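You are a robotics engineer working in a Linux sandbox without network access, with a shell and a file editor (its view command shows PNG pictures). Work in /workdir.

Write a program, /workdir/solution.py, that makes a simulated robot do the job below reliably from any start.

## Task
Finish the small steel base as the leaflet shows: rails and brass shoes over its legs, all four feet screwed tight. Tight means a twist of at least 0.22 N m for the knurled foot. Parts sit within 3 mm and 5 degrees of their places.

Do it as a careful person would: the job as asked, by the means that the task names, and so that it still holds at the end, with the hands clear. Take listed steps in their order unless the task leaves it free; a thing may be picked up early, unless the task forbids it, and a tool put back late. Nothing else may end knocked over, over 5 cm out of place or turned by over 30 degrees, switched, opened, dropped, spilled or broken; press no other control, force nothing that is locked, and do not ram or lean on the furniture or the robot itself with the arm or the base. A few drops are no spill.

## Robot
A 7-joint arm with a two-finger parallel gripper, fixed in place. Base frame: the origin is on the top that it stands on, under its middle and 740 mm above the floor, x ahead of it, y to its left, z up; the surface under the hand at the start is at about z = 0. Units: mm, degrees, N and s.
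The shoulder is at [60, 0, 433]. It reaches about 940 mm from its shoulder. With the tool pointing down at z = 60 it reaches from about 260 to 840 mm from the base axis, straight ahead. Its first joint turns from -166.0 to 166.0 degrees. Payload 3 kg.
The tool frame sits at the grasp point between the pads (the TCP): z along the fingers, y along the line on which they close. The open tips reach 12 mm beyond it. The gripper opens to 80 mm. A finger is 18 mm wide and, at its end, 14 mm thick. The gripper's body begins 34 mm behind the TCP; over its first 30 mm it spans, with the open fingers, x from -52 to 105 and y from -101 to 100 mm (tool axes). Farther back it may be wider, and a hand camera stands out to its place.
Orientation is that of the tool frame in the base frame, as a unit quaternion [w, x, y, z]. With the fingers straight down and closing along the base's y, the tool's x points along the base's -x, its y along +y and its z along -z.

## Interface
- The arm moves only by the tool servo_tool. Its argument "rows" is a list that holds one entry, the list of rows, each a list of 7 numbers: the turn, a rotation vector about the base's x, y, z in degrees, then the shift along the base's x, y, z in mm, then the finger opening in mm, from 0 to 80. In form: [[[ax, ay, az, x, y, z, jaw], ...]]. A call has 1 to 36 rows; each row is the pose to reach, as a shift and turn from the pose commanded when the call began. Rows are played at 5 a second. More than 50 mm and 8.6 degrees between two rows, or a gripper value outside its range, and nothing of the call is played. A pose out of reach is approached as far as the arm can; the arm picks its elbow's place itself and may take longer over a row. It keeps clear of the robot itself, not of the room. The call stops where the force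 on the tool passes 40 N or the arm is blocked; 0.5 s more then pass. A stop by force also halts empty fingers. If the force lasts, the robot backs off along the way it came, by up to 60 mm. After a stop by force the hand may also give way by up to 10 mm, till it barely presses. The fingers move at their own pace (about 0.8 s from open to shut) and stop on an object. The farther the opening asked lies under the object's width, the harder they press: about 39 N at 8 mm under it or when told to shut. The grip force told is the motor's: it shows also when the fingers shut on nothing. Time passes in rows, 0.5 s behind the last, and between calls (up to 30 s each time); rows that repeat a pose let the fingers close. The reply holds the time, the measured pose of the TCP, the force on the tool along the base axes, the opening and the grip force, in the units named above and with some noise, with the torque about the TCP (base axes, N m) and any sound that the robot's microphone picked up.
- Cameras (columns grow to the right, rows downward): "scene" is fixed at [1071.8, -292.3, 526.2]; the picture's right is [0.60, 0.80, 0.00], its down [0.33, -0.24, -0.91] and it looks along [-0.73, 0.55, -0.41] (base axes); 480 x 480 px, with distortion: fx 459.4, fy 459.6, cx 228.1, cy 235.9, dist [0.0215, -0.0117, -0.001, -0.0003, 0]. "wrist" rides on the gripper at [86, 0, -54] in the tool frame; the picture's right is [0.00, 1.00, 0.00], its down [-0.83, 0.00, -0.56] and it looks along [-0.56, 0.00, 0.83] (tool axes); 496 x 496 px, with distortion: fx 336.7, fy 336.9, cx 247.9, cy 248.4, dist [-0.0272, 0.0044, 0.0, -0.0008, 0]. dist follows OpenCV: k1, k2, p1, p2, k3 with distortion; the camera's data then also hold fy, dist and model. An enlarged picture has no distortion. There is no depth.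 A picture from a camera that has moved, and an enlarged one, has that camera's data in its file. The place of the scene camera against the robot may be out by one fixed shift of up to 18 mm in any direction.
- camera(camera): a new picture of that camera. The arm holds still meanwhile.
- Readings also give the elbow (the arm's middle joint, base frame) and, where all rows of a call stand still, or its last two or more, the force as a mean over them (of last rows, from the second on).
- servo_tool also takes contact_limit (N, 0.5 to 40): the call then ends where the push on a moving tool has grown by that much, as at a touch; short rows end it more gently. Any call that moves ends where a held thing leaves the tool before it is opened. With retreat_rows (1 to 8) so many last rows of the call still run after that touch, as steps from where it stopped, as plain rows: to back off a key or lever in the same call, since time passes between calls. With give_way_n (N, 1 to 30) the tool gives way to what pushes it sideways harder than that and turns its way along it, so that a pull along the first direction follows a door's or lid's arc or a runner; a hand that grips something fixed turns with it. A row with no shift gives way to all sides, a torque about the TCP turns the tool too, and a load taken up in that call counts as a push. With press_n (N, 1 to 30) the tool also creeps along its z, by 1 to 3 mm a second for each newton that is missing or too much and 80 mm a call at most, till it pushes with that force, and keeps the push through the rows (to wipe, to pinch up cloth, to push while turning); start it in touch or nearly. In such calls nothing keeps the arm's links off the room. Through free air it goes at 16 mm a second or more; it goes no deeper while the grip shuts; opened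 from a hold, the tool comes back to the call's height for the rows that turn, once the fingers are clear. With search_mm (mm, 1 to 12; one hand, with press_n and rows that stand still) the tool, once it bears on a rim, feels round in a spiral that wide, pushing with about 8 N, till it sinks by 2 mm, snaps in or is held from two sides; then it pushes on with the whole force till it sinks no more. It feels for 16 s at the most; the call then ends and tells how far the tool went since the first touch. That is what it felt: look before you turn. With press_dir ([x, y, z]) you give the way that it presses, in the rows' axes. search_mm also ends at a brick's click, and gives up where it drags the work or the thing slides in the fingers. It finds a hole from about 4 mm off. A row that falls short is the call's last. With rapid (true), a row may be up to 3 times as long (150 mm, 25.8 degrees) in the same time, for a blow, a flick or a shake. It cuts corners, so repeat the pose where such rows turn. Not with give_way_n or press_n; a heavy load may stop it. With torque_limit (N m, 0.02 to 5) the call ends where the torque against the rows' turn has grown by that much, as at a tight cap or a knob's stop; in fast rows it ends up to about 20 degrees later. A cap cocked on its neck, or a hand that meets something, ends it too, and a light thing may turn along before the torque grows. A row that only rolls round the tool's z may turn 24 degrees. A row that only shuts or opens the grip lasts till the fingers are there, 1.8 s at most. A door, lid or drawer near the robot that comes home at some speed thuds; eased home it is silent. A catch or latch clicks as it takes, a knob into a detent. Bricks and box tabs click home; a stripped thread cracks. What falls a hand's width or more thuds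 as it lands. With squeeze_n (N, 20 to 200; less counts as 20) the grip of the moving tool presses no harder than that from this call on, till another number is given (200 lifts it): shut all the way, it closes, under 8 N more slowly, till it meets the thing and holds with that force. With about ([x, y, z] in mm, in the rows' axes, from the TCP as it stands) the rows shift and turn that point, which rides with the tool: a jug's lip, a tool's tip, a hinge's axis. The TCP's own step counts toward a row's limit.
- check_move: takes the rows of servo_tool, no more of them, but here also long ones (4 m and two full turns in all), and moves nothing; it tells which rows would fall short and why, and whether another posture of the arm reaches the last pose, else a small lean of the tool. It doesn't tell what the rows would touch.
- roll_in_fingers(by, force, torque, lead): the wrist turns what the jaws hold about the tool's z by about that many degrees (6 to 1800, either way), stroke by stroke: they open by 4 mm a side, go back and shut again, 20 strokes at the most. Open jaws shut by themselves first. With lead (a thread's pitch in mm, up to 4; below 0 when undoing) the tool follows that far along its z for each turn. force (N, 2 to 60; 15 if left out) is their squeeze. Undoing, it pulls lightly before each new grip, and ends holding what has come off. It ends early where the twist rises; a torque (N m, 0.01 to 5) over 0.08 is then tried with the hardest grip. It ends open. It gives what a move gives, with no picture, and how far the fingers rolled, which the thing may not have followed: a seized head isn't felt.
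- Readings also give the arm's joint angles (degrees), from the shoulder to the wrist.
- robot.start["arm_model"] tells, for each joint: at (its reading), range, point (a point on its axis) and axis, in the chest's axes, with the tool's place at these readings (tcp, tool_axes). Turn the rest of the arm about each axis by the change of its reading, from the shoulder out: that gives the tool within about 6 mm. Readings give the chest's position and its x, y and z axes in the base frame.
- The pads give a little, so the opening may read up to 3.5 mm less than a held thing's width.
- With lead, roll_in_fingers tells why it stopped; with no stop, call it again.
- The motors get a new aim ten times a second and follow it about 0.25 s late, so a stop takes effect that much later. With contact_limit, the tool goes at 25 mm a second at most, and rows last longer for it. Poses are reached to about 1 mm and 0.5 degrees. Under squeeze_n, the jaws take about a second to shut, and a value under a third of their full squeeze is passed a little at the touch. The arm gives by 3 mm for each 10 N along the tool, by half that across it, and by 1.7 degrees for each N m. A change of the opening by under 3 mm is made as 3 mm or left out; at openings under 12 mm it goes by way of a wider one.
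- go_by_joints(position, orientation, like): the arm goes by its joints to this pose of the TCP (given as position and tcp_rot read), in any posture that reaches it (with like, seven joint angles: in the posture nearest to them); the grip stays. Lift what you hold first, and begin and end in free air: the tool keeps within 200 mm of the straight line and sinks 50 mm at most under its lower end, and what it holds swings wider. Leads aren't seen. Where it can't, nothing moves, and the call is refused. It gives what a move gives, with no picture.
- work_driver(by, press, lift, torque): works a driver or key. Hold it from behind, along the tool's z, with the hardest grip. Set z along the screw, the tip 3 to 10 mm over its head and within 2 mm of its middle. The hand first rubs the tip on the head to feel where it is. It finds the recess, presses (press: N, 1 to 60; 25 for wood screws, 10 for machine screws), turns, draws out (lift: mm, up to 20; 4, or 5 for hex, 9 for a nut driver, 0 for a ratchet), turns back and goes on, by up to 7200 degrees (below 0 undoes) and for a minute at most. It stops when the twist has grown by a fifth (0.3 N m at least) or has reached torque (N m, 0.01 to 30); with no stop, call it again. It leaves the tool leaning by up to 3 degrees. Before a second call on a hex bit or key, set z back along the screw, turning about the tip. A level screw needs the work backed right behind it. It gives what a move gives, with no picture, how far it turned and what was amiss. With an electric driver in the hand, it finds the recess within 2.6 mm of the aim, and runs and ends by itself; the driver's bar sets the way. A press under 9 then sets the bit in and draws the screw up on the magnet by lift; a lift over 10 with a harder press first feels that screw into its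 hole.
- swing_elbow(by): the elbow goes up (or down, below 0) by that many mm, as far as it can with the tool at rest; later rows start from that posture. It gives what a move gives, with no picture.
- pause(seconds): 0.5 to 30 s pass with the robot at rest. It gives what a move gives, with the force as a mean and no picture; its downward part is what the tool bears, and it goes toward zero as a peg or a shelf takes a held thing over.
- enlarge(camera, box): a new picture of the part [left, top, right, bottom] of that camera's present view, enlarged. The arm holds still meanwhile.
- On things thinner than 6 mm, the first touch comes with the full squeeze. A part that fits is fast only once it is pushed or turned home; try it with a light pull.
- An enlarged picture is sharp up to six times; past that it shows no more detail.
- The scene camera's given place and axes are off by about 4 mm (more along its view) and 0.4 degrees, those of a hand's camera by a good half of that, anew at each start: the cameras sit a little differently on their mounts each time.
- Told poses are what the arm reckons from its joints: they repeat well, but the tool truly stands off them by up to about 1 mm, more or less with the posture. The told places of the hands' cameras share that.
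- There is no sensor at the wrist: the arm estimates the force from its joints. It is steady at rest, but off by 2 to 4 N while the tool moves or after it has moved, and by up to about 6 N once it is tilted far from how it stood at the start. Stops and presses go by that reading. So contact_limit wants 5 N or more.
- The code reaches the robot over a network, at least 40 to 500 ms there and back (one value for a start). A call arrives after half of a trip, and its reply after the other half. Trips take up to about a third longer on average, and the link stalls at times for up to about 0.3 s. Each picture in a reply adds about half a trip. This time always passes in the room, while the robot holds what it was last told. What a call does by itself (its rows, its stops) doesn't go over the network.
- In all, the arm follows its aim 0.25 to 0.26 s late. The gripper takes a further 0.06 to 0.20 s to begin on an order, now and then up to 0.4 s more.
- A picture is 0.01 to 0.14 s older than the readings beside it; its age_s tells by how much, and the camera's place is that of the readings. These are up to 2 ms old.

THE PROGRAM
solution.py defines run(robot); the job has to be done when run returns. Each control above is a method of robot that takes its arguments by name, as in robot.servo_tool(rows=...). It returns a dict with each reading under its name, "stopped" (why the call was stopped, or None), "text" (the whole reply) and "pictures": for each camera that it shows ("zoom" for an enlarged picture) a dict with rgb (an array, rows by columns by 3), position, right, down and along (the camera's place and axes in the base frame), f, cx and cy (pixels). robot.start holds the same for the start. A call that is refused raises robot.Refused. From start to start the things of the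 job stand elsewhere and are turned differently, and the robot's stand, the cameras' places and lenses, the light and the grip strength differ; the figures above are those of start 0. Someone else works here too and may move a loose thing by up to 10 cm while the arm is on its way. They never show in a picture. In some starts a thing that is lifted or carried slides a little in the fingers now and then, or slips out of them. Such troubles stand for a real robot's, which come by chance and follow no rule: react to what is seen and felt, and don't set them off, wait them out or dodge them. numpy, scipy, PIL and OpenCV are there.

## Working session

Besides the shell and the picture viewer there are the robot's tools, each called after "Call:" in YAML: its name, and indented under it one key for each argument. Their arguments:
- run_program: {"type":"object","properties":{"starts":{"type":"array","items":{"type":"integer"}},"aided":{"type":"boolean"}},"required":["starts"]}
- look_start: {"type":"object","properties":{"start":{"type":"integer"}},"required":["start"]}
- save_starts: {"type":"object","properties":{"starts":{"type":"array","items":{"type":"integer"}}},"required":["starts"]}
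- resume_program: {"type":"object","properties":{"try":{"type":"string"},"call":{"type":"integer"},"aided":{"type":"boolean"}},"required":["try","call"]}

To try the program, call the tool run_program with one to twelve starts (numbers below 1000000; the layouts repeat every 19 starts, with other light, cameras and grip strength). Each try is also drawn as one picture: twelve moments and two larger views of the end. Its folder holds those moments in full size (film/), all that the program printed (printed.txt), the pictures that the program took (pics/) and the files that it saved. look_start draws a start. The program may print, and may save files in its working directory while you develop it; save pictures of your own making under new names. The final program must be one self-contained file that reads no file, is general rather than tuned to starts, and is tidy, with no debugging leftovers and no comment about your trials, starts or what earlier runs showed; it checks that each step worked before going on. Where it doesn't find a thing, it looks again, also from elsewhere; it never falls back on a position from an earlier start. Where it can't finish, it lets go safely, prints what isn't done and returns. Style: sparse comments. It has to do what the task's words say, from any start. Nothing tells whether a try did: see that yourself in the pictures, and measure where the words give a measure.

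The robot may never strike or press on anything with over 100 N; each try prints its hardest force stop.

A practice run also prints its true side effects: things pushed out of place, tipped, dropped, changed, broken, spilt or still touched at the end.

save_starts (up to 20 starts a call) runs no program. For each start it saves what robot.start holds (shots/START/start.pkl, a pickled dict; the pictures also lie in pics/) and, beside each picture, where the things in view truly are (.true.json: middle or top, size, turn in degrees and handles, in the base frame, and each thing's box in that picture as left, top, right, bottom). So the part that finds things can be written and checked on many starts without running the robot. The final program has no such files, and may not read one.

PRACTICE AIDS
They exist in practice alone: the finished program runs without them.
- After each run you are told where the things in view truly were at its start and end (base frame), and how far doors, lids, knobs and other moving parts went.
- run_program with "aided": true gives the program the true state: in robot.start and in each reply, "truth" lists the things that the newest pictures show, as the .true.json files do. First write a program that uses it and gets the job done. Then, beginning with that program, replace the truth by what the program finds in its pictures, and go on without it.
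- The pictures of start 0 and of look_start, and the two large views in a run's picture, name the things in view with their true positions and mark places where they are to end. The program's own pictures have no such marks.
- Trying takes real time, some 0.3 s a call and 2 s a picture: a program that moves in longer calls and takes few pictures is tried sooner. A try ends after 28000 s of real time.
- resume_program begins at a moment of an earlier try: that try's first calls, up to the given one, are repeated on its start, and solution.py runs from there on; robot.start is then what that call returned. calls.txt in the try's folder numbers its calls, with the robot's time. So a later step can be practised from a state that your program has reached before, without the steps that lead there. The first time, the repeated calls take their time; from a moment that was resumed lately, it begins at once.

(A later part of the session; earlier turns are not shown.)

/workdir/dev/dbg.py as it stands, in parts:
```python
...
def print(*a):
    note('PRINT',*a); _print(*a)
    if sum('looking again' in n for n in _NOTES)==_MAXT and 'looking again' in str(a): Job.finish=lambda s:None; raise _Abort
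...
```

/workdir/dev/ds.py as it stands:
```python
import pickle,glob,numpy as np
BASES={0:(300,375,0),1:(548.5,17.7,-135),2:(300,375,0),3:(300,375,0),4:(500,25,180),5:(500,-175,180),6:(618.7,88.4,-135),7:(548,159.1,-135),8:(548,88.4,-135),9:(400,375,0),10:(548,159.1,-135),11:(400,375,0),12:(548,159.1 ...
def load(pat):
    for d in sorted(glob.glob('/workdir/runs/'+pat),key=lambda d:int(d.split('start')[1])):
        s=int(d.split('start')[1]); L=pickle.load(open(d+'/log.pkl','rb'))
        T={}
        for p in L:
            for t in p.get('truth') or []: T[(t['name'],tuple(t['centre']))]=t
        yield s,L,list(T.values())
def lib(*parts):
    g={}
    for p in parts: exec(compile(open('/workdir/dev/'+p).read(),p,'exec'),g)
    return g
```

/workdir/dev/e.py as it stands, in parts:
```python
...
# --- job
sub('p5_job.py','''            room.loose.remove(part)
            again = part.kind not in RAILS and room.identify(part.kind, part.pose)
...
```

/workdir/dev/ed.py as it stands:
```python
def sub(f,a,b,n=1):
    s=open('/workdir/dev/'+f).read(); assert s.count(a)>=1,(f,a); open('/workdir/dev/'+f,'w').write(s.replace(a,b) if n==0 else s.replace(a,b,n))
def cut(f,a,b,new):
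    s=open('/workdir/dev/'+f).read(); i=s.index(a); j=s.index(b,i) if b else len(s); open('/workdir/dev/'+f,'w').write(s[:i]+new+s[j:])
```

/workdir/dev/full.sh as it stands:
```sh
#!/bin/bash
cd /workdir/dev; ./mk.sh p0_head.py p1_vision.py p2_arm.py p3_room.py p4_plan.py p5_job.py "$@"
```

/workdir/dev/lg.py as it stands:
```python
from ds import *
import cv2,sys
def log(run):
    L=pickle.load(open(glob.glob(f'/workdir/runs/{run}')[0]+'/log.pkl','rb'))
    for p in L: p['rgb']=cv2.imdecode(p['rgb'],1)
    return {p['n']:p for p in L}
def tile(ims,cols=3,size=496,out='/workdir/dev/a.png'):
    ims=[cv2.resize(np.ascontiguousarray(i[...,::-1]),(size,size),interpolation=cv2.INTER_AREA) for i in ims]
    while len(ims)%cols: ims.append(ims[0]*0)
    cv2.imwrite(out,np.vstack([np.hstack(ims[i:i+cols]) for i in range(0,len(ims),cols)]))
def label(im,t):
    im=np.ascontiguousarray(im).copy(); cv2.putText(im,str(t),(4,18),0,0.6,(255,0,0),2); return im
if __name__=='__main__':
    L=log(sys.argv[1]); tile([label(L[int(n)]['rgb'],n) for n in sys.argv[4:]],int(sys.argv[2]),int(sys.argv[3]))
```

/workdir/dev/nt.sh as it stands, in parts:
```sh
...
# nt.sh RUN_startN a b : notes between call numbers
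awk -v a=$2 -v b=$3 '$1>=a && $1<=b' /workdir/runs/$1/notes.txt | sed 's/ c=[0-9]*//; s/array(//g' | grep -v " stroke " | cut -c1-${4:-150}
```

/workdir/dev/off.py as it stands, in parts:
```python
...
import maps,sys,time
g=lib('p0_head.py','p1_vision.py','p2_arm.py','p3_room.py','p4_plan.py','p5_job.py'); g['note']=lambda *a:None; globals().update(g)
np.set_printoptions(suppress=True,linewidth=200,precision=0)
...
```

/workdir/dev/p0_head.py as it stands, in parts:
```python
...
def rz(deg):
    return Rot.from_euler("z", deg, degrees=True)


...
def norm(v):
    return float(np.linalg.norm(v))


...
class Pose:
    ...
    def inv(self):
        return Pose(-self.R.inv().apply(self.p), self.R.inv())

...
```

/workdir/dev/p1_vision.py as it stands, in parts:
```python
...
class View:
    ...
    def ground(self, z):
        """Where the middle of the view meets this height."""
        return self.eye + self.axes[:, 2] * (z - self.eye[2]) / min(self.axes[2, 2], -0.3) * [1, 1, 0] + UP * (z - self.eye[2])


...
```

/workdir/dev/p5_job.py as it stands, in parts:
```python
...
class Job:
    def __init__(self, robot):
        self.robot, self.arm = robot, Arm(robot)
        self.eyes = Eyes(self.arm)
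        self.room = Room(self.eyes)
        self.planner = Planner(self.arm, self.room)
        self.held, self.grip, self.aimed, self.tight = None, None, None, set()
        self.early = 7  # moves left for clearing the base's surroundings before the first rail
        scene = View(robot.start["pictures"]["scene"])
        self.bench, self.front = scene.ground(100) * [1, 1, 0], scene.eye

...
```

Call:
run_program:
  starts: [95,97,98,99,101,103,104,106,108,111]
  aided: true

```text
start 95: the program ran to its end; ended at 1529 s after 669 calls; force stops 0; side effects: none; picture: runs/024_start95/film.png
truly, at the start (base frame, mm): long walnut rail middle [90.0, 334.0, 7.0], turned 93.0 degrees; long walnut rail middle [-6.0, 325.0, 7.0], turned 90.0 degrees; short maple rail middle [503.0, 382.0, 7.0], turned 89.0 degrees; short maple rail middle [612.0, 432.0, 7.0], turned 79.0 degrees; brass leg shoe middle [419.0, 87.0, 17.0], turned -156.0 degrees; brass leg shoe middle [246.0, 240.0, 17.0], turned -121.0 degrees; brass leg shoe middle [475.0, 70.0, 17.0], turned -56.0 degrees; brass leg shoe middle [239.0, 140.0, 17.0], turned -160.0 degrees; knurled foot middle [325.0, 226.0, 18.0], turned 120.0 degrees; knurled foot middle [478.0, 147.0, 18.0], turned -86.0 degrees; knurled foot middle [312.0, 100.0, 18.0], turned 7.0 degrees; knurled foot middle [617.0, 210.0, 22.0], turned 0.0 degrees; small steel base middle [300.0, 375.0, 70.0], turned 0.0 degrees
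truly, at the end (base frame, mm): long walnut rail middle [302.0, 453.0, 87.0], turned -180.0 degrees; long walnut rail middle [303.0, 294.0, 87.0], turned -179.0 degrees; short maple rail middle [428.0, 375.0, 101.0], turned 90.0 degrees; short maple rail middle [178.0, 373.0, 101.0], turned 91.0 degrees; brass leg shoe middle [429.0, 295.0, 125.0], turned -90.0 degrees; brass leg shoe middle [179.0, 293.0, 125.0], turned -90.0 degrees; brass leg shoe middle [177.0, 452.0, 125.0], turned 0.0 degrees; brass leg shoe middle [428.0, 455.0, 125.0], turned 91.0 degrees; knurled foot middle [178.0, 452.0, 151.0], turned 168.0 degrees; knurled foot middle [179.0, 292.0, 151.0], turned -57.0 degrees; knurled foot middle [428.0, 454.0, 151.0], turned 67.0 degrees; knurled foot middle [429.0, 294.0, 151.0], turned 60.0 degrees; small steel base middle [303.0, 373.0, 70.0], turned 0.0 degrees
the held thing left the tool; looking again
the held thing left the tool; looking again
the held thing left the tool; looking again
the held thing left the tool; looking again
the held thing left the tool; looking again
the held thing left the tool; looking again
The base is finished.

start 97: the program ran to its end; ended at 881 s after 442 calls; force stops 0; side effects: none; picture: runs/024_start97/film.png
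truly, at the start (base frame, mm): long walnut rail middle [84.0, 333.0, 7.0], turned 94.0 degrees; long walnut rail middle [-30.0, 320.0, 7.0], turned -104.0 degrees; short maple rail middle [502.0, 473.0, 7.0], turned 101.0 degrees; short maple rail middle [608.0, 429.0, 7.0], turned 92.0 degrees; brass leg shoe middle [259.0, 42.0, 17.0], turned -12.0 degrees; brass leg shoe middle [287.0, 151.0, 17.0], turned 101.0 degrees; brass leg shoe middle [308.0, 220.0, 17.0], turned 90.0 degrees; brass leg shoe middle [547.0, 271.0, 17.0], turned 100.0 degrees; knurled foot middle [212.0, 160.0, 18.0], turned 92.0 degrees; knurled foot middle [586.0, 127.0, 18.0], turned 37.0 degrees; knurled foot middle [549.0, 210.0, 22.0], turned 0.0 degrees; knurled foot middle [617.0, 210.0, 22.0], turned 0.0 degrees; small steel base middle [300.0, 375.0, 70.0], turned 0.0 degrees; leaflet middle [0.0, 624.0, 133.0], turned 0.0 degrees
truly, at the end (base frame, mm): long walnut rail middle [299.0, 456.0, 87.0], turned 180.0 degrees; long walnut rail middle [299.0, 296.0, 87.0], turned 0.0 degrees; short maple rail middle [424.0, 376.0, 101.0], turned 90.0 degrees; short maple rail middle [174.0, 376.0, 101.0], turned 90.0 degrees; brass leg shoe middle [174.0, 456.0, 125.0], turned 90.0 degrees; brass leg shoe middle [174.0, 296.0, 125.0], turned 180.0 degrees; brass leg shoe middle [229.0, 257.0, 17.0], turned 91.0 degrees; brass leg shoe middle [424.0, 456.0, 125.0], turned 0.0 degrees; knurled foot middle [212.0, 160.0, 18.0], turned 92.0 degrees; knurled foot middle [586.0, 127.0, 18.0], turned 37.0 degrees; knurled foot middle [549.0, 210.0, 22.0], turned 0.0 degrees; knurled foot middle [617.0, 210.0, 22.0], turned 0.0 degrees
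the brass shoe isn't where it was; looking again
the held thing left the tool; looking again
the held thing left the tool; looking again
the held thing left the tool; looking again
no way was found to take the brass shoe; looking again
no way was found to take the brass shoe; looking again
no way was found to take the brass shoe; looking again
no way was found to take the brass shoe; looking again
no way was found to take the brass shoe; looking again
no way was found to take the brass shoe; looking again
no way was found to take the brass shoe; looking again
no way was found to take the brass shoe; looking again
no way was found to take the brass shoe; looking again
no way was found to take the brass shoe; looking again

start 98: the program ran to its end; ended at 1383 s after 598 calls; force stops 0; side effects: none; picture: runs/024_start98/film.png
truly, at the start (base frame, mm): long walnut rail middle [101.0, 327.0, 7.0], turned 87.0 degrees; long walnut rail middle [-1.0, 328.0, 7.0], turned 84.0 degrees; short maple rail middle [501.0, 393.0, 7.0], turned 89.0 degrees; short maple rail middle [617.0, 365.0, 7.0], turned 77.0 degrees; brass leg shoe middle [460.0, 106.0, 17.0], turned 179.0 degrees; brass leg shoe middle [250.0, 158.0, 17.0], turned 41.0 degrees; brass leg shoe middle [397.0, 124.0, 17.0], turned 122.0 degrees; brass leg shoe middle [336.0, 178.0, 17.0], turned 89.0 degrees; knurled foot middle [179.0, 224.0, 18.0], turned 43.0 degrees; knurled foot middle [717.0, 204.0, 18.0], turned 51.0 degrees; knurled foot middle [603.0, 182.0, 21.0], turned 177.0 degrees; knurled foot middle [547.0, 109.0, 18.0], turned -65.0 degrees
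truly, at the end (base frame, mm): long walnut rail middle [300.0, 452.0, 87.0], turned 0.0 degrees; long walnut rail middle [299.0, 292.0, 87.0], turned 180.0 degrees; short maple rail middle [424.0, 371.0, 101.0], turned 90.0 degrees; short maple rail middle [174.0, 372.0, 101.0], turned 90.0 degrees; brass leg shoe middle [424.0, 452.0, 125.0], turned -90.0 degrees; brass leg shoe middle [174.0, 292.0, 125.0], turned 90.0 degrees; brass leg shoe middle [175.0, 452.0, 125.0], turned -180.0 degrees; brass leg shoe middle [424.0, 292.0, 125.0], turned 90.0 degrees; knurled foot middle [424.0, 451.0, 151.0], turned 117.0 degrees; knurled foot middle [174.0, 452.0, 151.0], turned 111.0 degrees; knurled foot middle [424.0, 291.0, 151.0], turned 167.0 degrees; knurled foot middle [174.0, 292.0, 151.0], turned -7.0 degrees; small steel base middle [299.0, 372.0, 70.0], turned 0.0 degrees
the held thing left the tool; looking again
the held thing left the tool; looking again
the held thing left the tool; looking again
the held thing left the tool; looking again
the held thing left the tool; looking again
the held thing left the tool; looking again
no way was found to take the foot; looking again
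The base is finished.

start 99: the program ran to its end; ended at 1387 s after 659 calls; force stops 0; side effects: none; picture: runs/024_start99/film.png
truly, at the start (base frame, mm): long walnut rail middle [694.0, 106.0, 7.0], turned -92.0 degrees; long walnut rail middle [763.0, 105.0, 7.0], turned -90.0 degrees; short maple rail middle [312.0, -43.0, 7.0], turned -90.0 degrees; short maple rail middle [242.0, -107.0, 7.0], turned -93.0 degrees; brass leg shoe middle [567.0, 165.0, 17.0], turned -125.0 degrees; brass leg shoe middle [450.0, 289.0, 17.0], turned -65.0 degrees; brass leg shoe middle [576.0, 300.0, 17.0], turned 107.0 degrees; brass leg shoe middle [508.0, 173.0, 17.0], turned -153.0 degrees; knurled foot middle [299.0, 295.0, 18.0], turned 95.0 degrees; knurled foot middle [573.0, 244.0, 18.0], turned -83.0 degrees; knurled foot middle [391.0, 312.0, 18.0], turned 7.0 degrees; knurled foot middle [231.0, 264.0, 18.0], turned -137.0 degrees; small steel base middle [500.0, 25.0, 70.0], turned 180.0 degrees
truly, at the end (base frame, mm): long walnut rail middle [499.0, 105.0, 87.0], turned 0.0 degrees; long walnut rail middle [499.0, -55.0, 87.0], turned -180.0 degrees; short maple rail middle [374.0, 24.0, 101.0], turned -90.0 degrees; short maple rail middle [624.0, 26.0, 101.0], turned -90.0 degrees; brass leg shoe middle [624.0, -54.0, 125.0], turned -180.0 degrees; brass leg shoe middle [374.0, 104.0, 125.0], turned 0.0 degrees; brass leg shoe middle [623.0, 105.0, 125.0], turned 0.0 degrees; brass leg shoe middle [375.0, -56.0, 125.0], turned -180.0 degrees; knurled foot middle [374.0, 104.0, 151.0], turned 35.0 degrees; knurled foot middle [625.0, -54.0, 151.0], turned -143.0 degrees; knurled foot middle [375.0, -56.0, 151.0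], turned -51.0 degrees; knurled foot middle [624.0, 106.0, 151.0], turned 133.0 degrees; small steel base middle [499.0, 25.0, 70.0], turned -180.0 degrees
the held thing left the tool; looking again
the held thing left the tool; looking again
the held thing left the tool; looking again
the held thing left the tool; looking again
the held thing left the tool; looking again
the held thing left the tool; looking again
no way was found to take the brass shoe; looking again
The base is finished.

start 101: the program ran to its end; ended at 1204 s after 526 calls; force stops 0; side effects: none; picture: runs/024_start101/film.png
truly, at the start (base frame, mm): long walnut rail middle [720.0, 275.0, 7.0], turned -45.0 degrees; long walnut rail middle [800.0, 362.0, 7.0], turned 135.0 degrees; short maple rail middle [487.0, -79.0, 7.0], turned -45.0 degrees; short maple rail middle [389.0, -138.0, 7.0], turned -42.0 degrees; brass leg shoe middle [465.0, 362.0, 17.0], turned 33.0 degrees; brass leg shoe middle [592.0, 317.0, 17.0], turned -73.0 degrees; brass leg shoe middle [448.0, 259.0, 17.0], turned 146.0 degrees; brass leg shoe middle [241.0, 171.0, 17.0], turned -71.0 degrees; knurled foot middle [557.0, 221.0, 18.0], turned 152.0 degrees; knurled foot middle [464.0, 183.0, 18.0], turned -8.0 degrees; knurled foot middle [221.0, 2.0, 18.0], turned 155.0 degrees; knurled foot middle [303.0, 97.0, 18.0], turned -52.0 degrees
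truly, at the end (base frame, mm): long walnut rail middle [561.0, 144.0, 87.0], turned -135.0 degrees; long walnut rail middle [675.0, 31.0, 87.0], turned -135.0 degrees; short maple rail middle [706.0, 177.0, 101.0], turned -45.0 degrees; short maple rail middle [530.0, -1.0, 101.0], turned -45.0 degrees; brass leg shoe middle [763.0, 120.0, 125.0], turned 46.0 degrees; brass leg shoe middle [473.0, 55.0, 125.0], turned 45.0 degrees; brass leg shoe middle [649.0, 233.0, 125.0], turned 135.0 degrees; brass leg shoe middle [586.0, -57.0, 125.0], turned 135.0 degrees; knurled foot middle [622.0, 263.0, 18.0], turned 97.0 degrees; knurled foot middle [650.0, 233.0, 151.0], turned 66.0 degrees; knurled foot middle [473.0, 56.0, 151.0], turned -160.0 degrees; knurled foot middle [763.0, 120.0, 151.0], turned 24.0 degrees
the held thing left the tool; looking again
the foot isn't where it was; looking again
no way was found to take the foot; looking again
no way was found to take the foot; looking again
no way was found to take the foot; looking again
no way was found to take the foot; looking again
no way was found to take the foot; looking again
the held thing left the tool; looking again
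no way was found to take the foot; looking again
no way was found to take the foot; looking again
no way was found to take the foot; looking again
no way was found to take the foot; looking again
no way was found to take the foot; looking again
no way was found to take the foot; looking again

start 103: the program ran to its end; ended at 1384 s after 608 calls; force stops 0; side effects: none; picture: runs/024_start103/film.png
truly, at the start (base frame, mm): long walnut rail middle [619.0, 317.0, 7.0], turned -45.0 degrees; long walnut rail middle [741.0, 341.0, 7.0], turned -50.0 degrees; short maple rail middle [407.0, -63.0, 7.0], turned -40.0 degrees; short maple rail middle [342.0, -149.0, 7.0], turned -30.0 degrees; brass leg shoe middle [492.0, 330.0, 17.0], turned -74.0 degrees; brass leg shoe middle [500.0, 249.0, 17.0], turned -161.0 degrees; brass leg shoe middle [459.0, 212.0, 17.0], turned -128.0 degrees; brass leg shoe middle [553.0, 286.0, 17.0], turned -12.0 degrees; knurled foot middle [414.0, 168.0, 18.0], turned -116.0 degrees; knurled foot middle [405.0, 261.0, 18.0], turned -179.0 degrees; knurled foot middle [273.0, 86.0, 21.0], turned -68.0 degrees; knurled foot middle [292.0, 197.0, 18.0], turned -59.0 degrees; small steel base middle [548.0, 88.0, 70.0], turned -135.0 degrees
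truly, at the end (base frame, mm): long walnut rail middle [491.0, 145.0, 87.0], turned 45.0 degrees; long walnut rail middle [604.0, 33.0, 87.0], turned 45.0 degrees; short maple rail middle [636.0, 177.0, 101.0], turned -45.0 degrees; short maple rail middle [459.0, 0.0, 101.0], turned -45.0 degrees; brass leg shoe middle [515.0, -56.0, 125.0], turned -45.0 degrees; brass leg shoe middle [692.0, 120.0, 125.0], turned 135.0 degrees; brass leg shoe middle [402.0, 57.0, 125.0], turned -135.0 degrees; brass leg shoe middle [580.0, 234.0, 125.0], turned -45.0 degrees; knurled foot middle [402.0, 57.0, 151.0], turned -130.0 degrees; knurled foot middle [692.0, 120.0, 151.0], turned 166.0 degrees; knurled foot middle [273.0, 86.0, 21.0], turned -68.0 degrees; knurled foot middle [579.0, 234.0, 151.0], turned -74.0 degrees
the held thing left the tool; looking again
the held thing left the tool; looking again
the arm was stopped: stopped in row 8: the held thing left the tool; looking again
the held thing left the tool; looking again
the held thing left the tool; looking again
no way was found to take the foot; looking again
no way was found to take the foot; looking again
no way was found to take the foot; looking again
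no way was found to take the foot; looking again
no way was found to take the foot; looking again
no way was found to take the foot; looking again
no way was found to take the foot; looking again
no way was found to take the foot; looking again
no way was found to take the foot; looking again

start 104: the program ran to its end; ended at 1322 s after 564 calls; force stops 0; side effects: none; picture: runs/024_start104/film.png
truly, at the start (base frame, mm): long walnut rail middle [195.0, 350.0, 7.0], turned 89.0 degrees; long walnut rail middle [79.0, 331.0, 7.0], turned 97.0 degrees; short maple rail middle [622.0, 445.0, 7.0], turned 90.0 degrees; short maple rail middle [731.0, 373.0, 7.0], turned 103.0 degrees; brass leg shoe middle [318.0, 111.0, 17.0], turned -18.0 degrees; brass leg shoe middle [392.0, 226.0, 17.0], turned -126.0 degrees; brass leg shoe middle [481.0, 69.0, 17.0], turned 6.0 degrees; brass leg shoe middle [315.0, 217.0, 17.0], turned 79.0 degrees; knurled foot middle [692.0, 89.0, 18.0], turned -157.0 degrees; knurled foot middle [582.0, 133.0, 18.0], turned 96.0 degrees; knurled foot middle [415.0, 163.0, 18.0], turned 90.0 degrees; knurled foot middle [717.0, 210.0, 22.0], turned 0.0 degrees; small steel base middle [400.0, 375.0, 70.0], turned 0.0 degrees
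truly, at the end (base frame, mm): long walnut rail middle [398.0, 454.0, 87.0], turned 180.0 degrees; long walnut rail middle [398.0, 295.0, 87.0], turned 0.0 degrees; short maple rail middle [522.0, 374.0, 101.0], turned 90.0 degrees; short maple rail middle [273.0, 375.0, 101.0], turned -90.0 degrees; brass leg shoe middle [523.0, 454.0, 125.0], turned 0.0 degrees; brass leg shoe middle [273.0, 294.0, 125.0], turned -91.0 degrees; brass leg shoe middle [273.0, 454.0, 125.0], turned 90.0 degrees; brass leg shoe middle [522.0, 294.0, 125.0], turned 180.0 degrees; knurled foot middle [272.0, 295.0, 151.0], turned -99.0 degrees; knurled foot middle [273.0, 455.0, 151.0], turned 153.0 degrees; knurled foot middle [523.0, 454.0, 151.0], turned 119.0 degrees; knurled foot middle [522.0, 294.0, 151.0], turned 60.0 degrees; small steel base middle [398.0, 374.0, 70.0], turned 0.0 degrees
the held thing left the tool; looking again
the held thing left the tool; looking again
the long walnut rail isn't where it was; looking again
the held thing left the tool; looking again
the held thing left the tool; looking again
the arm was stopped: stopped in row 4: the held thing left the tool; looking again
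the held thing left the tool; looking again
The base is finished.

start 106: the program ran to its end; ended at 64 s after 35 calls; force stops 0; side effects: none; picture: runs/024_start106/film.png
truly, at the start (base frame, mm): long walnut rail middle [182.0, 271.0, 7.0], turned 86.0 degrees; long walnut rail middle [40.0, 341.0, 7.0], turned -70.0 degrees; short maple rail middle [602.0, 377.0, 7.0], turned -96.0 degrees; short maple rail middle [721.0, 413.0, 7.0], turned 77.0 degrees; brass leg shoe middle [433.0, 234.0, 17.0], turned 6.0 degrees; brass leg shoe middle [367.0, 209.0, 17.0], turned -159.0 degrees; brass leg shoe middle [682.0, 100.0, 17.0], turned 160.0 degrees; brass leg shoe middle [487.0, 93.0, 17.0], turned 20.0 degrees; knurled foot middle [447.0, 167.0, 18.0], turned 72.0 degrees; knurled foot middle [581.0, 210.0, 22.0], turned 0.0 degrees; knurled foot middle [552.0, 79.0, 18.0], turned -5.0 degrees; knurled foot middle [717.0, 210.0, 22.0], turned 0.0 degrees; leaflet middle [115.0, 624.0, 133.0], turned -1.0 degrees; small steel base middle [400.0, 375.0, 70.0], turned 0.0 degrees
truly, at the end (base frame, mm): long walnut rail middle [182.0, 271.0, 7.0], turned 86.0 degrees; long walnut rail middle [40.0, 341.0, 7.0], turned -70.0 degrees; short maple rail middle [602.0, 377.0, 7.0], turned -96.0 degrees; short maple rail middle [721.0, 413.0, 7.0], turned 77.0 degrees; brass leg shoe middle [433.0, 234.0, 17.0], turned 6.0 degrees; brass leg shoe middle [367.0, 209.0, 17.0], turned -159.0 degrees; brass leg shoe middle [682.0, 100.0, 17.0], turned 160.0 degrees; brass leg shoe middle [487.0, 93.0, 17.0], turned 20.0 degrees; knurled foot middle [447.0, 167.0, 18.0], turned 72.0 degrees; knurled foot middle [581.0, 210.0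, 22.0], turned 0.0 degrees; knurled foot middle [552.0, 79.0, 18.0], turned -5.0 degrees; knurled foot middle [717.0, 210.0, 22.0], turned 0.0 degrees
the base wasn't found; looking again
the base wasn't found; looking again
the base wasn't found
Not done: 2 x long walnut rail not fitted, 2 x short maple rail not fitted, 4 x brass shoe not fitted, 4 x foot not fitted, 4 x foot not screwed tight

start 108: the program ran to its end; ended at 1246 s after 610 calls; force stops 0; side effects: none; picture: runs/024_start108/film.png
truly, at the start (base frame, mm): long walnut rail middle [725.0, -145.0, 7.0], turned -74.0 degrees; long walnut rail middle [872.0, -36.0, 7.0], turned 102.0 degrees; short maple rail middle [290.0, -262.0, 7.0], turned -87.0 degrees; short maple rail middle [209.0, -273.0, 7.0], turned -96.0 degrees; brass leg shoe middle [385.0, 75.0, 17.0], turned -114.0 degrees; brass leg shoe middle [621.0, 39.0, 17.0], turned -117.0 degrees; brass leg shoe middle [533.0, 39.0, 17.0], turned 100.0 degrees; brass leg shoe middle [472.0, -15.0, 17.0], turned 41.0 degrees; knurled foot middle [470.0, 60.0, 18.0], turned 32.0 degrees; knurled foot middle [350.0, 142.0, 18.0], turned -11.0 degrees; knurled foot middle [302.0, -61.0, 18.0], turned 180.0 degrees; small steel base middle [500.0, -175.0, 70.0], turned 180.0 degrees
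truly, at the end (base frame, mm): long walnut rail middle [502.0, -94.0, 87.0], turned 0.0 degrees; long walnut rail middle [499.0, -255.0, 87.0], turned 0.0 degrees; short maple rail middle [626.0, -176.0, 101.0], turned -90.0 degrees; short maple rail middle [376.0, -174.0, 101.0], turned -90.0 degrees; brass leg shoe middle [377.0, -93.0, 125.0], turned -180.0 degrees; brass leg shoe middle [627.0, -96.0, 125.0], turned -90.0 degrees; brass leg shoe middle [625.0, -256.0, 125.0], turned 180.0 degrees; brass leg shoe middle [375.0, -254.0, 125.0], turned 89.0 degrees; knurled foot middle [625.0, -256.0, 151.0], turned 1.0 degrees; knurled foot middle [377.0, -93.0, 151.0], turned -71.0 degrees; knurled foot middle [375.0, -253.0, 151.0], turned -17.0 degrees; knurled foot middle [627.0, -96.0, 151.0], turned 175.0 degrees; small steel base middle [501.0, -174.0, 70.0], turned 179.0 degrees
the held thing left the tool; looking again
the held thing left the tool; looking again
the held thing left the tool; looking again
the held thing left the tool; looking again
The base is finished.

start 111: the program ran to its end; ended at 1535 s after 669 calls; force stops 0; side effects: none; picture: runs/024_start111/film.png
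truly, at the start (base frame, mm): long walnut rail middle [476.0, -531.0, 7.0], turned -137.0 degrees; long walnut rail middle [637.0, -582.0, 7.0], turned 11.0 degrees; short maple rail middle [75.0, -352.0, 7.0], turned -139.0 degrees; short maple rail middle [28.0, -238.0, 7.0], turned -151.0 degrees; brass leg shoe middle [460.0, -343.0, 17.0], turned -92.0 degrees; brass leg shoe middle [530.0, -330.0, 17.0], turned 142.0 degrees; brass leg shoe middle [449.0, -228.0, 17.0], turned -130.0 degrees; brass leg shoe middle [410.0, -294.0, 17.0], turned -25.0 degrees; knurled foot middle [242.0, 7.0, 18.0], turned -100.0 degrees; knurled foot middle [310.0, -110.0, 18.0], turned 143.0 degrees; knurled foot middle [352.0, -95.0, 18.0], turned 133.0 degrees; knurled foot middle [330.0, -10.0, 18.0], turned -146.0 degrees; small steel base middle [301.0, -407.0, 70.0], turned 135.0 degrees
truly, at the end (base frame, mm): long walnut rail middle [242.0, -461.0, 87.0], turned 135.0 degrees; long walnut rail middle [356.0, -349.0, 87.0], turned -45.0 degrees; short maple rail middle [387.0, -493.0, 101.0], turned -135.0 degrees; short maple rail middle [211.0, -316.0, 101.0], turned -135.0 degrees; brass leg shoe middle [330.0, -550.0, 125.0], turned -135.0 degrees; brass leg shoe middle [444.0, -437.0, 125.0], turned 45.0 degrees; brass leg shoe middle [154.0, -372.0, 125.0], turned -136.0 degrees; brass leg shoe middle [268.0, -259.0, 125.0], turned -135.0 degrees; knurled foot middle [443.0, -437.0, 151.0], turned 36.0 degrees; knurled foot middle [268.0, -260.0, 151.0], turned 175.0 degrees; knurled foot middle [330.0, -550.0, 151.0], turned 89.0 degrees; knurled foot middle [154.0, -372.0, 151.0], turned 170.0 degrees; small steel base middle [299.0, -405.0, 70.0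], turned 135.0 degrees
the held thing left the tool; looking again
the held thing left the tool; looking again
the held thing left the tool; looking again
the held thing left the tool; looking again
the held thing left the tool; looking again
the held thing left the tool; looking again
The base is finished.
```

```bash
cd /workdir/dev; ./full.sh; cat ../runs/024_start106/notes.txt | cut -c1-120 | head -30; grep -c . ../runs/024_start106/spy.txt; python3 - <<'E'
from lg import *
L=log('024_start106'); ks=sorted(L); print([(k,L[k]['tag']) for k in ks])
tile([label(L[k]['rgb'],k) for k in ks[:6]],3,420)
E
```

```text
12 t=24 c=7 PRINT the base wasn't found; looking again
22 t=42 c=14 PRINT the base wasn't found; looking again
32 t=60 c=21 PRINT the base wasn't found
35 t=64 c=21 PRINT Not done: 2 x long walnut rail not fitted, 2 x short maple rail not fitted, 4 x brass shoe not fitted
35 t=64 c=21 real 86
35
[(4, 'wide'), (6, 'wide'), (8, 'wide'), (10, 'wide'), (12, 'wide'), (14, 'wide'), (16, 'wide'), (18, 'wide'), (20, 'wide'), (22, 'wide'), (24, 'wide'), (26, 'wide'), (28, 'wide'), (30, 'wide'), (32, 'wide')]
```

View /workdir/dev/a.png

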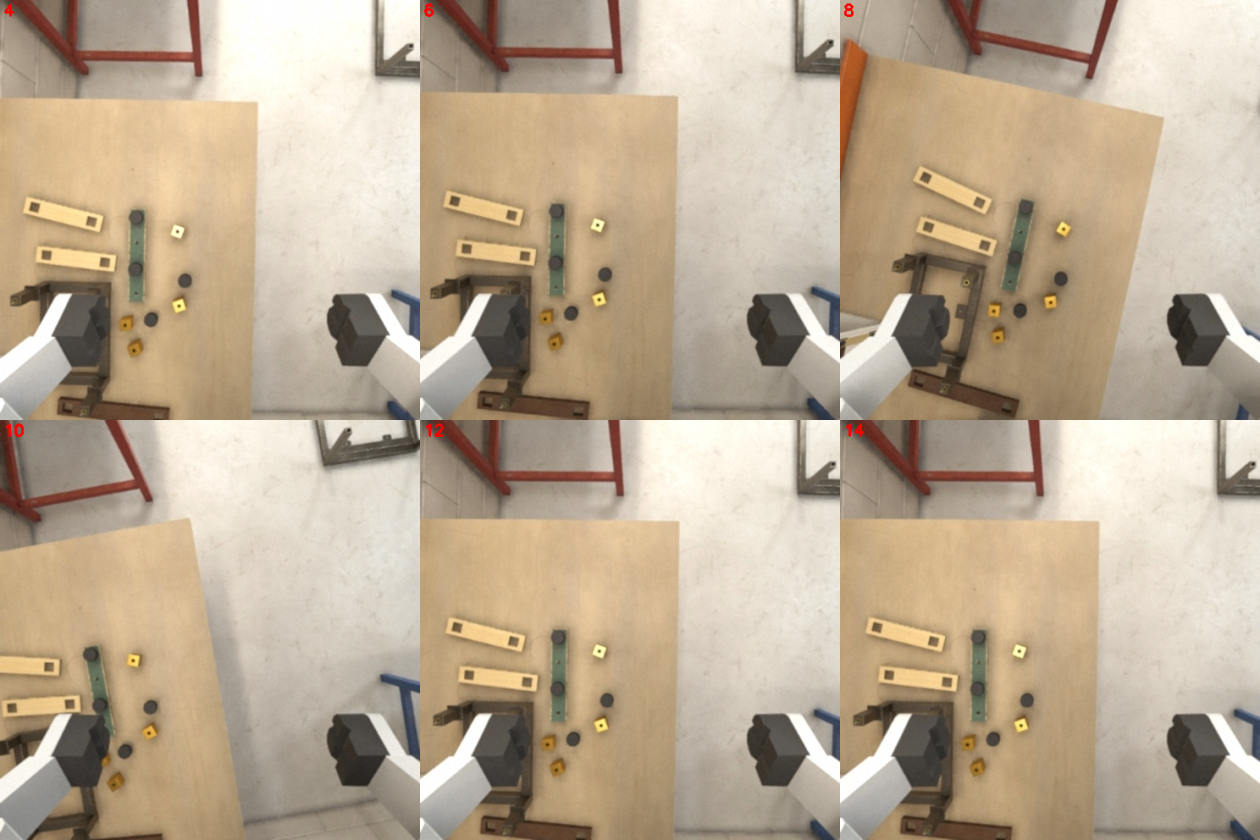

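Call:
save_starts:
  starts: [106,1000,1001,1002,1003,1004,1005,1006,1007,1008,1009,1010,1011,1012,1013,1014,1015,1016,1017,1018]

```text
shots/106: start.pkl, pics/000_scene.true.json, pics/000_wrist.true.json
shots/1000: start.pkl, pics/000_scene.true.json, pics/000_wrist.true.json
shots/1001: start.pkl, pics/000_scene.true.json, pics/000_wrist.true.json
shots/1002: start.pkl, pics/000_scene.true.json, pics/000_wrist.true.json
shots/1003: start.pkl, pics/000_scene.true.json, pics/000_wrist.true.json
shots/1004: start.pkl, pics/000_scene.true.json, pics/000_wrist.true.json
shots/1005: start.pkl, pics/000_scene.true.json, pics/000_wrist.true.json
shots/1006: start.pkl, pics/000_scene.true.json, pics/000_wrist.true.json
shots/1007: start.pkl, pics/000_scene.true.json, pics/000_wrist.true.json
shots/1008: start.pkl, pics/000_scene.true.json, pics/000_wrist.true.json
shots/1009: start.pkl, pics/000_scene.true.json, pics/000_wrist.true.json
shots/1010: start.pkl, pics/000_scene.true.json, pics/000_wrist.true.json
shots/1011: start.pkl, pics/000_scene.true.json, pics/000_wrist.true.json
shots/1012: start.pkl, pics/000_scene.true.json, pics/000_wrist.true.json
shots/1013: start.pkl, pics/000_scene.true.json, pics/000_wrist.true.json
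shots/1014: start.pkl, pics/000_scene.true.json, pics/000_wrist.true.json
shots/1015: start.pkl, pics/000_scene.true.json, pics/000_wrist.true.json
shots/1016: start.pkl, pics/000_scene.true.json, pics/000_wrist.true.json
shots/1017: start.pkl, pics/000_scene.true.json, pics/000_wrist.true.json
shots/1018: start.pkl, pics/000_scene.true.json, pics/000_wrist.true.json
```

```bash
cd /workdir; ls runs/023_start76 runs/023_start76/pics | head -20; ls runs | wc -l
```

```text
runs/023_start76:
calls.txt
film
film.png
log.pkl
notes.txt
pics
printed.txt
solution.py
spy.txt

runs/023_start76/pics:
000_scene.json
000_scene.png
000_wrist.json
000_wrist.png
005_wrist.json
005_wrist.png
006_zoom.json
006_zoom.png
93
```

```bash
cd /workdir/dev; cat > t.py <<'E'
from off import *
import json
rows={}
for f in glob.glob('/workdir/runs/*/pics/000_scene.json')+glob.glob('/workdir/shots/*/pics/000_scene.json'):
    s=int(f.split('/')[3].split('start')[-1]); j=json.load(open(f)); 
    e,a=np.array(j['position']),np.array(j['along']); g=e+a*(100-e[2])/a[2]; b=BASES[s%19]; B=Pose([b[0],b[1],0],rz(b[2])).inv()
    rows[s]=(s%19,B(e),B(g),g)
for s,(l,e,g,w) in sorted(rows.items(),key=lambda r:(r[1][0],r[0])):
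    if s<19 or np.abs(g-rows[l][2]).max()>40: print(s,l,'eye',e,'aim',g[:2],'world',w[:2])
print(len(rows))
E
python3 t.py
```

```text
0 0 eye [ 772. -667.  526.] aim [ 10. -97.] world [310. 278.]
38 0 eye [  892. -1112.   513.] aim [-59.  91.] world [241. 466.]
76 0 eye [  986. -1033.   429.] aim [-144.  151.] world [156. 526.]
1007 0 eye [ 799. -686.  408.] aim [-103.   -9.] world [197. 366.]
1 1 eye [ -45. -322. 1141.] aim [-41. -77.] world [523. 101.]
20 1 eye [ -95. -783.  550.] aim [-137.   67.] world [693.  67.]
39 1 eye [-199. -332. 1127.] aim [-82. -53.] world [569. 113.]
58 1 eye [-190. -447. 1094.] aim [ -99. -128.] world [528. 178.]
1008 1 eye [-364. -344. 1082.] aim [-79.  -2.] world [603.  75.]
2 2 eye [1347. -974.  718.] aim [ 21. -33.] world [321. 342.]
78 2 eye [ 816. -409.  502.] aim [ -20. -117.] world [280. 258.]
3 3 eye [1228. -615.  553.] aim [ -12. -110.] world [288. 265.]
41 3 eye [ 779. -785.  364.] aim [-44.  -8.] world [256. 367.]
60 3 eye [ 341. -523. 1460.] aim [  52. -104.] world [352. 271.]
1010 3 eye [ 735. -792.  490.] aim [ 15. -59.] world [315. 316.]
4 4 eye [ 705. -610.  582.] aim [ -29. -129.] world [529. 154.]
23 4 eye [ 683. -734.  421.] aim [-95. -80.] world [595. 105.]
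42 4 eye [ 712. -678.  462.] aim [ -71. -102.] world [571. 127.]
99 4 eye [ 707. -687.  455.] aim [ -75. -100.] world [575. 125.]
5 5 eye [1416. -950.  688.] aim [-75. -37.] world [ 575. -138.]
81 5 eye [-550. -626.  924.] aim [ -69. -114.] world [569. -61.]
1012 5 eye [ 662. -766.  515.] aim [ -58. -160.] world [558. -15.]
6 6 eye [-108. -310. 1148.] aim [ -90. -120.] world [597. 237.]
44 6 eye [ -85. -388. 1135.] aim [ -62. -166.] world [545. 250.]
63 6 eye [-302. -368. 1101.] aim [-111.  -76.] world [644. 221.]
7 7 eye [-245. -523. 1404.] aim [-48. -94.] world [515. 259.]
26 7 eye [ -62. -436. 1081.] aim [ -39. -143.] world [475. 288.]
45 7 eye [  97. -335. 1101.] aim [  18. -118.] world [452. 230.]
64 7 eye [-106. -399. 1091.] aim [ -58. -139.] world [490. 298.]
1014 7 eye [  -7. -372. 1101.] aim [   8. -135.] world [447. 249.]
8 8 eye [-142. -527. 1086.] aim [ -65. -128.] world [504. 225.]
65 8 eye [ 275. -577. 1405.] aim [-28. -24.] world [551. 126.]
9 9 eye [ 750. -635.  581.] aim [   8. -133.] world [408. 242.]
28 9 eye [1178. -624.  526.] aim [ -93. -100.] world [307. 275.]
104 9 eye [1220. -501.  508.] aim [-112. -122.] world [288. 253.]
1016 9 eye [ 875. -468.  429.] aim [ -53. -127.] world [347. 248.]
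10 10 eye [-162. -514. 1495.] aim [-102. -168.] world [501. 350.]
29 10 eye [ -65. -480. 1146.] aim [ -55. -210.] world [438. 346.]
67 10 eye [-152. -380. 1165.] aim [-143. -130.] world [557. 352.]
1017 10 eye [-348. -487. 1100.] aim [-126. -115.] world [555. 330.]
11 11 eye [ 718. -711.  554.] aim [ 23. -64.] world [423. 311.]
106 11 eye [ 1413. -1100.   475.] aim [-197.  116.] world [203. 491.]
1018 11 eye [ 858. -436.  530.] aim [ -20. -121.] world [380. 254.]
12 12 eye [  60. -648. 1406.] aim [ -17. -139.] world [461. 270.]
31 12 eye [-169. -352. 1128.] aim [ -80. -119.] world [521. 300.]
1000 12 eye [-301. -380. 1094.] aim [-28. -73.] world [517. 231.]
13 13 eye [ 709. -804.  376.] aim [-144.  -87.] world [644. -88.]
32 13 eye [ 1365. -1007.   806.] aim [-51. -36.] world [ 551. -139.]
51 13 eye [ 738. -767.  373.] aim [-244.  -46.] world [ 744. -129.]
70 13 eye [-122. -424. 1169.] aim [-117. -159.] world [617. -16.]
108 13 eye [ 637. -881.  382.] aim [-178.    9.] world [ 678. -184.]
1001 13 eye [-174. -489. 1145.] aim [ -84. -122.] world [584. -53.]
14 14 eye [-203. -526. 1077.] aim [-101. -140.] world [520. 330.]
33 14 eye [ 881. -997.  537.] aim [-214.  -49.] world [665. 346.]
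71 14 eye [ -40. -324. 1142.] aim [ 18. -63.] world [490. 191.]
1002 14 eye [-603. -593.  873.] aim [-91. -39.] world [584. 251.]
15 15 eye [1094. -641.  660.] aim [ -57. -115.] world [343. 260.]
34 15 eye [1168. -622.  422.] aim [-203.  -49.] world [197. 326.]
1003 15 eye [1147. -531.  612.] aim [  19. -154.] world [419. 221.]
16 16 eye [ 786. -590.  406.] aim [  36. -218.] world [ 429. -227.]
35 16 eye [ 790. -573.  422.] aim [ -39. -198.] world [ 468. -294.]
54 16 eye [ 909. -989.  512.] aim [-53. -37.] world [ 364. -418.]
73 16 eye [ 622. -806.  405.] aim [-21. -57.] world [ 356. -381.]
92 16 eye [ 675. -713.  493.] aim [ 18. -99.] world [ 358. -324.]
1004 16 eye [ 664. -738.  465.] aim [  64. -141.] world [ 355. -262.]
17 17 eye [  58. -523. 1124.] aim [  18. -148.] world [501. 180.]
74 17 eye [ -46. -591. 1474.] aim [ -37. -165.] world [529. 231.]
93 17 eye [-607. -371.  975.] aim [  2. -70.] world [567. 136.]
1005 17 eye [ -66. -591. 1474.] aim [ -41. -165.] world [531. 234.]
18 18 eye [-157. -322. 1184.] aim [-101. -154.] world [511. 339.]
56 18 eye [ 155. -480. 1132.] aim [   3. -126.] world [457. 246.]
75 18 eye [  38. -350. 1181.] aim [ 16. -92.] world [472. 213.]
94 18 eye [-142. -374. 1177.] aim [-73. -50.] world [565. 246.]
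1006 18 eye [ 631. -885.  416.] aim [-136.  -70.] world [595. 305.]
96
```

```bash
cd /workdir/dev; cat > t.py <<'E'
from off import *
import json
D={}
for f in glob.glob('/workdir/runs/*/pics/000_scene.json')+glob.glob('/workdir/shots/*/pics/000_scene.json'):
    s=int(f.split('/')[3].split('start')[-1]); j=json.load(open(f)); b=BASES[s%19]; D[s]=np.array(j['position']),np.array(j['along']),Pose([b[0],b[1],0],rz(b[2])).inv()
for z in (60,100,120,140,160,180,200):
    G=np.array([B(e+a*(z-e[2])/a[2])[:2] for e,a,B in D.values()]); print(z,G.mean(0),G.std(0),G.min(0),G.max(0),np.linalg.norm(G,axis=1).max().round())
print(min(-B(e)[1] for e,a,B in D.values()), max(a[2] for e,a,B in D.values()))
E
python3 t.py; for d in ../runs/02[234]_start*; do head -1 $d/notes.txt | cut -d' ' -f1; done | tr '\n' ' '
```

```text
60 [-100.  -53.] [86. 91.] [-387. -199.] [ 43. 295.] 444.0
100 [-53. -94.] [60. 64.] [-244. -220.] [ 64. 151.] 248.0
120 [ -30. -115.] [61. 55.] [-172. -242.] [97. 79.] 257.0
140 [  -6. -136.] [73. 50.] [-143. -267.] [134.   7.] 298.0
160 [  17. -156.] [90. 51.] [-143. -291.] [183. -23.] 344.0
180 [  41. -177.] [111.  58.] [-144. -316.] [232. -30.] 391.0
200 [  64. -198.] [134.  69.] [-157. -367.] [285. -37.] 465.0
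309.9956128721825 -0.1825
5 5 5 5 5 5 5 5 5 5 5 5 5 5 5 5 5 5 5 5 5 0 5 5 5 5 5 12 5 5 5 5 5 5 
```

```bash
cd /workdir/dev; python3 - <<'E'
from ed import *
sub('p1_vision.py','min(self.axes[2, 2], -0.3)','min(self.axes[2, 2], -0.1)')
sub('p5_job.py','scene.ground(100)','scene.ground(120)')
E
grep -E "identify foot|FOUND|PICK foot|locate foot|PRINT" ../runs/024_start103/notes.txt | grep -vE "\[0\.9[0-9].* 2[67]\.\] [0-4]$" | sed 's/ c=[0-9]*//' | cut -c1-330 | head -40; echo; grep -E "identify foot|PICK foot|locate foot" ../runs/022_start65/notes.txt | grep -E "27[0-9]\. +8" | cut -c1-150|head -5
```

```text
54 t=70 identify foot [0.87 0.25 0.26 0.28 0.73 0.71 0.87 0.39] [272.  87.  27.] 4
54 t=70 FOUND [('long ', 619, 318, 8, 0), ('long ', 741, 342, 7, 0), ('short', 407, -63, 6, 0), ('short', 342, -149, 6, 0), ('brass', 500, 249, 17, 0), ('brass', 459, 212, 17, 0), ('brass', 553, 286, 17, 0), ('brass', 492, 330, 17, 0), ('foot', 406, 262, 27, 2), ('foot', 414, 169, 27, 1), ('foot', 292, 198, 27, 2), ('foot', 272,
91 t=184 identify foot [0.89 0.2  0.23 0.24 0.76 0.8  0.8  0.4 ] [272.  87.  27.] 4
101 t=230 PRINT the held thing left the tool; looking again
115 t=253 PICK foot [414. 169.  27.] 1 grip [-0.  0. -5.] tilt 0 jaw 50 lifts 2
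120 t=271 locate foot 0.99 [-0.1 -0.5 -0.3]
143 t=364 PRINT the held thing left the tool; looking again
174 t=454 identify foot [0.85 0.26 0.26 0.26 0.77 0.73 0.81 0.42] [272.  87.  27.] 4
241 t=617 PRINT the arm was stopped: stopped in row 8: the held thing left the tool; looking again
307 t=773 PRINT the held thing left the tool; looking again
336 t=837 PRINT the held thing left the tool; looking again
348 t=857 identify foot [0.89 0.29 0.24 0.25 0.76 0.73 0.9  0.44] [269.  86.  17.] 44
470 t=1123 PICK foot [292. 198.  27.] 2 grip [-0.  0. -5.] tilt 0 jaw 50 lifts 2
475 t=1130 locate foot 0.99 [-0.2 -0.2 -0.3]
495 t=1170 PICK foot [406. 262.  27.] 2 grip [-0.  0. -5.] tilt 0 jaw 50 lifts 2
500 t=1178 locate foot 0.99 [-0.  -0.1  0.1]
520 t=1220 PICK foot [413. 468.  27.] 1 grip [ 0. -0. -5.] tilt 0 jaw 50 lifts 2
525 t=1228 locate foot 0.99 [ 0.5  0.2 -0.2]
542 t=1264 PRINT no way was found to take the foot; looking again
552 t=1283 locate foot 0.98 [ 0.3 -0.2  0.9]
552 t=1283 PRINT no way was found to take the foot; looking again
560 t=1298 locate foot 0.98 [-0.4 -0.1  1. ]
560 t=1298 PRINT no way was found to take the foot; looking again
568 t=1312 locate foot 0.98 [0.3 0.3 0.7]
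568 t=1312 PRINT no way was found to take the foot; looking again
576 t=1326 locate foot 0.98 [ 0.2 -0.3  0.8]
576 t=1326 PRINT no way was found to take the foot; looking again
584 t=1340 locate foot 0.98 [0.2 0.2 0.4]
584 t=1340 PRINT no way was found to take the foot; looking again
592 t=1354 locate foot 0.98 [-0.   0.3  0.8]
592 t=1354 PRINT no way was found to take the foot; looking again
600 t=1368 locate foot 0.98 [ 0.1 -0.2  0.3]
600 t=1368 PRINT no way was found to take the foot; looking again
608 t=1382 locate foot 0.98 [-0.1  0.4  0.1]
608 t=1382 PRINT no way was found to take the foot; looking again

54 t=63 c=17 identify foot [0.87 0.18 0.24 0.22 0.4 ] [272.  86.  27.] 4
225 t=492 c=75 identify foot [0.87 0.27 0.21 0.26 0.43] [272.  86.  27.] 4
718 t=1296 c=98 PICK foot [272.  86.  27.] 4 grip [ 1. -0.  1.] tilt 7 jaw 50 lifts 2
```

```bash
cd /workdir/dev; for s in 97 101 98 99; do echo == $s; grep -B14 -m1 "no way was found" ../runs/024_start$s/notes.txt | grep -v " spot " | sed 's/ c=[0-9]*//' | cut -c1-150; done; grep -h " mark " ../runs/024_start*/notes.txt | awk '{k=$5; n[k]++; if ($0 ~ /None/) m[k]++} END{for (k in n) print k,n[k],m[k]}'
```

```text
== 97
354 t=724 SLOT 0 270 [array([ 0.1, -0.5, -1. ])]
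354 t=724 PICK brass shoe [546. 271.  17.] 0 grip [ 0.  0. -8.] tilt 0 jaw 39 lifts 2
359 t=732 locate foot 0.63 [-0.2  0.  -0.2]
359 t=732 locate brass shoe 0.99 [ 0.  -0.1 -1.3]
361 t=740 shut 30.1
363 t=743 grip 0.97 [ 1.47  0.24 -0.23] 0.1
365 t=750 mark brass shoe [-0.  -0.1  0. ]
366 t=750 grip 0.99 [-0.15  0.01  0.12] 0.2
367 t=753 over [-0.42 -0.05 37.43] -0.29
368 t=756 sink 0.3 [ 0.16 -0.1 ]
369 t=756 grip 0.99 [ 0.45 -0.01 -0.33] 0.2
369 t=756 entered 1.2 0.0
372 t=761 height brass shoe 0 0.99 1.0 [-0.22  0.52 -0.8 ]
372 t=761 PRINT no way was found to take the brass shoe; looking again
== 101
78 t=134 identify brass shoe [0.8  0.4  0.4  0.39 0.45] [593. 317.  17.] 0
79 t=134 identify foot [0.99 0.15 0.11 0.11 0.83 0.81 0.79 0.51] [559. 220.  27.] 2
79 t=134 PICK foot [559. 220.  27.] 2 grip [ 0.  0. -5.] tilt 0 jaw 50 lifts 2
84 t=155 locate foot 0.04 [9.7 6.8 0.5]
85 t=155 identify foot [ 0.15  0.02  0.01  0.15 -0.04  0.08 -0.03  0.07] [582. 231.  18.] 93
85 t=155 PRINT the foot isn't where it was; looking again
98 t=176 identify foot [0.99 0.46 0.5  0.34 0.91 0.91 0.91 0.48] [222.   3.  27.] 1
99 t=176 identify foot [0.86 0.24 0.17 0.22 0.79 0.77 0.65 0.84] [621. 261.  27.] 8
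99 t=176 PRINT no way was found to take the foot; looking again
== 98
508 t=1165 grip 0.97 [-0.66 -0.88  0.06] 1.5
511 t=1179 mark foot [ 0.2 -0.   0. ]
512 t=1179 grip 0.97 [ 0.01 -0.06  0.02] 0.1
513 t=1183 over [ 0.05  0.3  19.91] -0.04
514 t=1185 sink 0.9 [0.24 0.11]
515 t=1185 grip 0.95 [-0.13  0.   -0.03] 0.4
515 t=1185 entered 5.8 0.5
521 t=1196 foot 2 [-0.32 -1.2   5.17]
521 t=1196 PICK foot [605. 181.  26.] 46 grip [-5.  4. -7.] tilt 42 jaw 54 lifts 2
526 t=1208 locate foot 0.99 [-0.9 -0.2  1.5]
526 t=1208 no room
526 t=1208 PRINT no way was found to take the foot; looking again
== 99
465 t=994 mark brass shoe [ 0.3 -0.2  0. ]
466 t=994 grip 0.99 [-0.08  0.    0.11] 0.2
467 t=997 over [-0.15  0.11 37.2 ] -0.08
468 t=1001 sink 0.0 [-0.12 -0.04]
469 t=1001 grip 0.99 [ 0.06 -0.03 -0.03] 0.3
469 t=1001 entered 0.5 0.2
472 t=1005 height brass shoe 2 0.99 1.0 [ 0.1  -0.11 -0.28]
472 t=1005 PICK foot [572. 242.  27.] 2 grip [ 0.  0. -5.] tilt 0 jaw 50 lifts 2
477 t=1016 locate foot 0.99 [ 0.7  0.9 -1.2]
479 t=1024 shut 34.2
481 t=1027 grip 0.97 [ 0.23 -0.59 -0.73] 1.0
481 t=1027 SET DOWN 0 [572. 293.  29.]
491 t=1045 locate brass shoe 0.71 [ 0.5 -0.9 -0.1]
491 t=1045 PRINT no way was found to take the brass shoe; looking again
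foot 32 2
short 22 8
long 18 
brass 37 4
```

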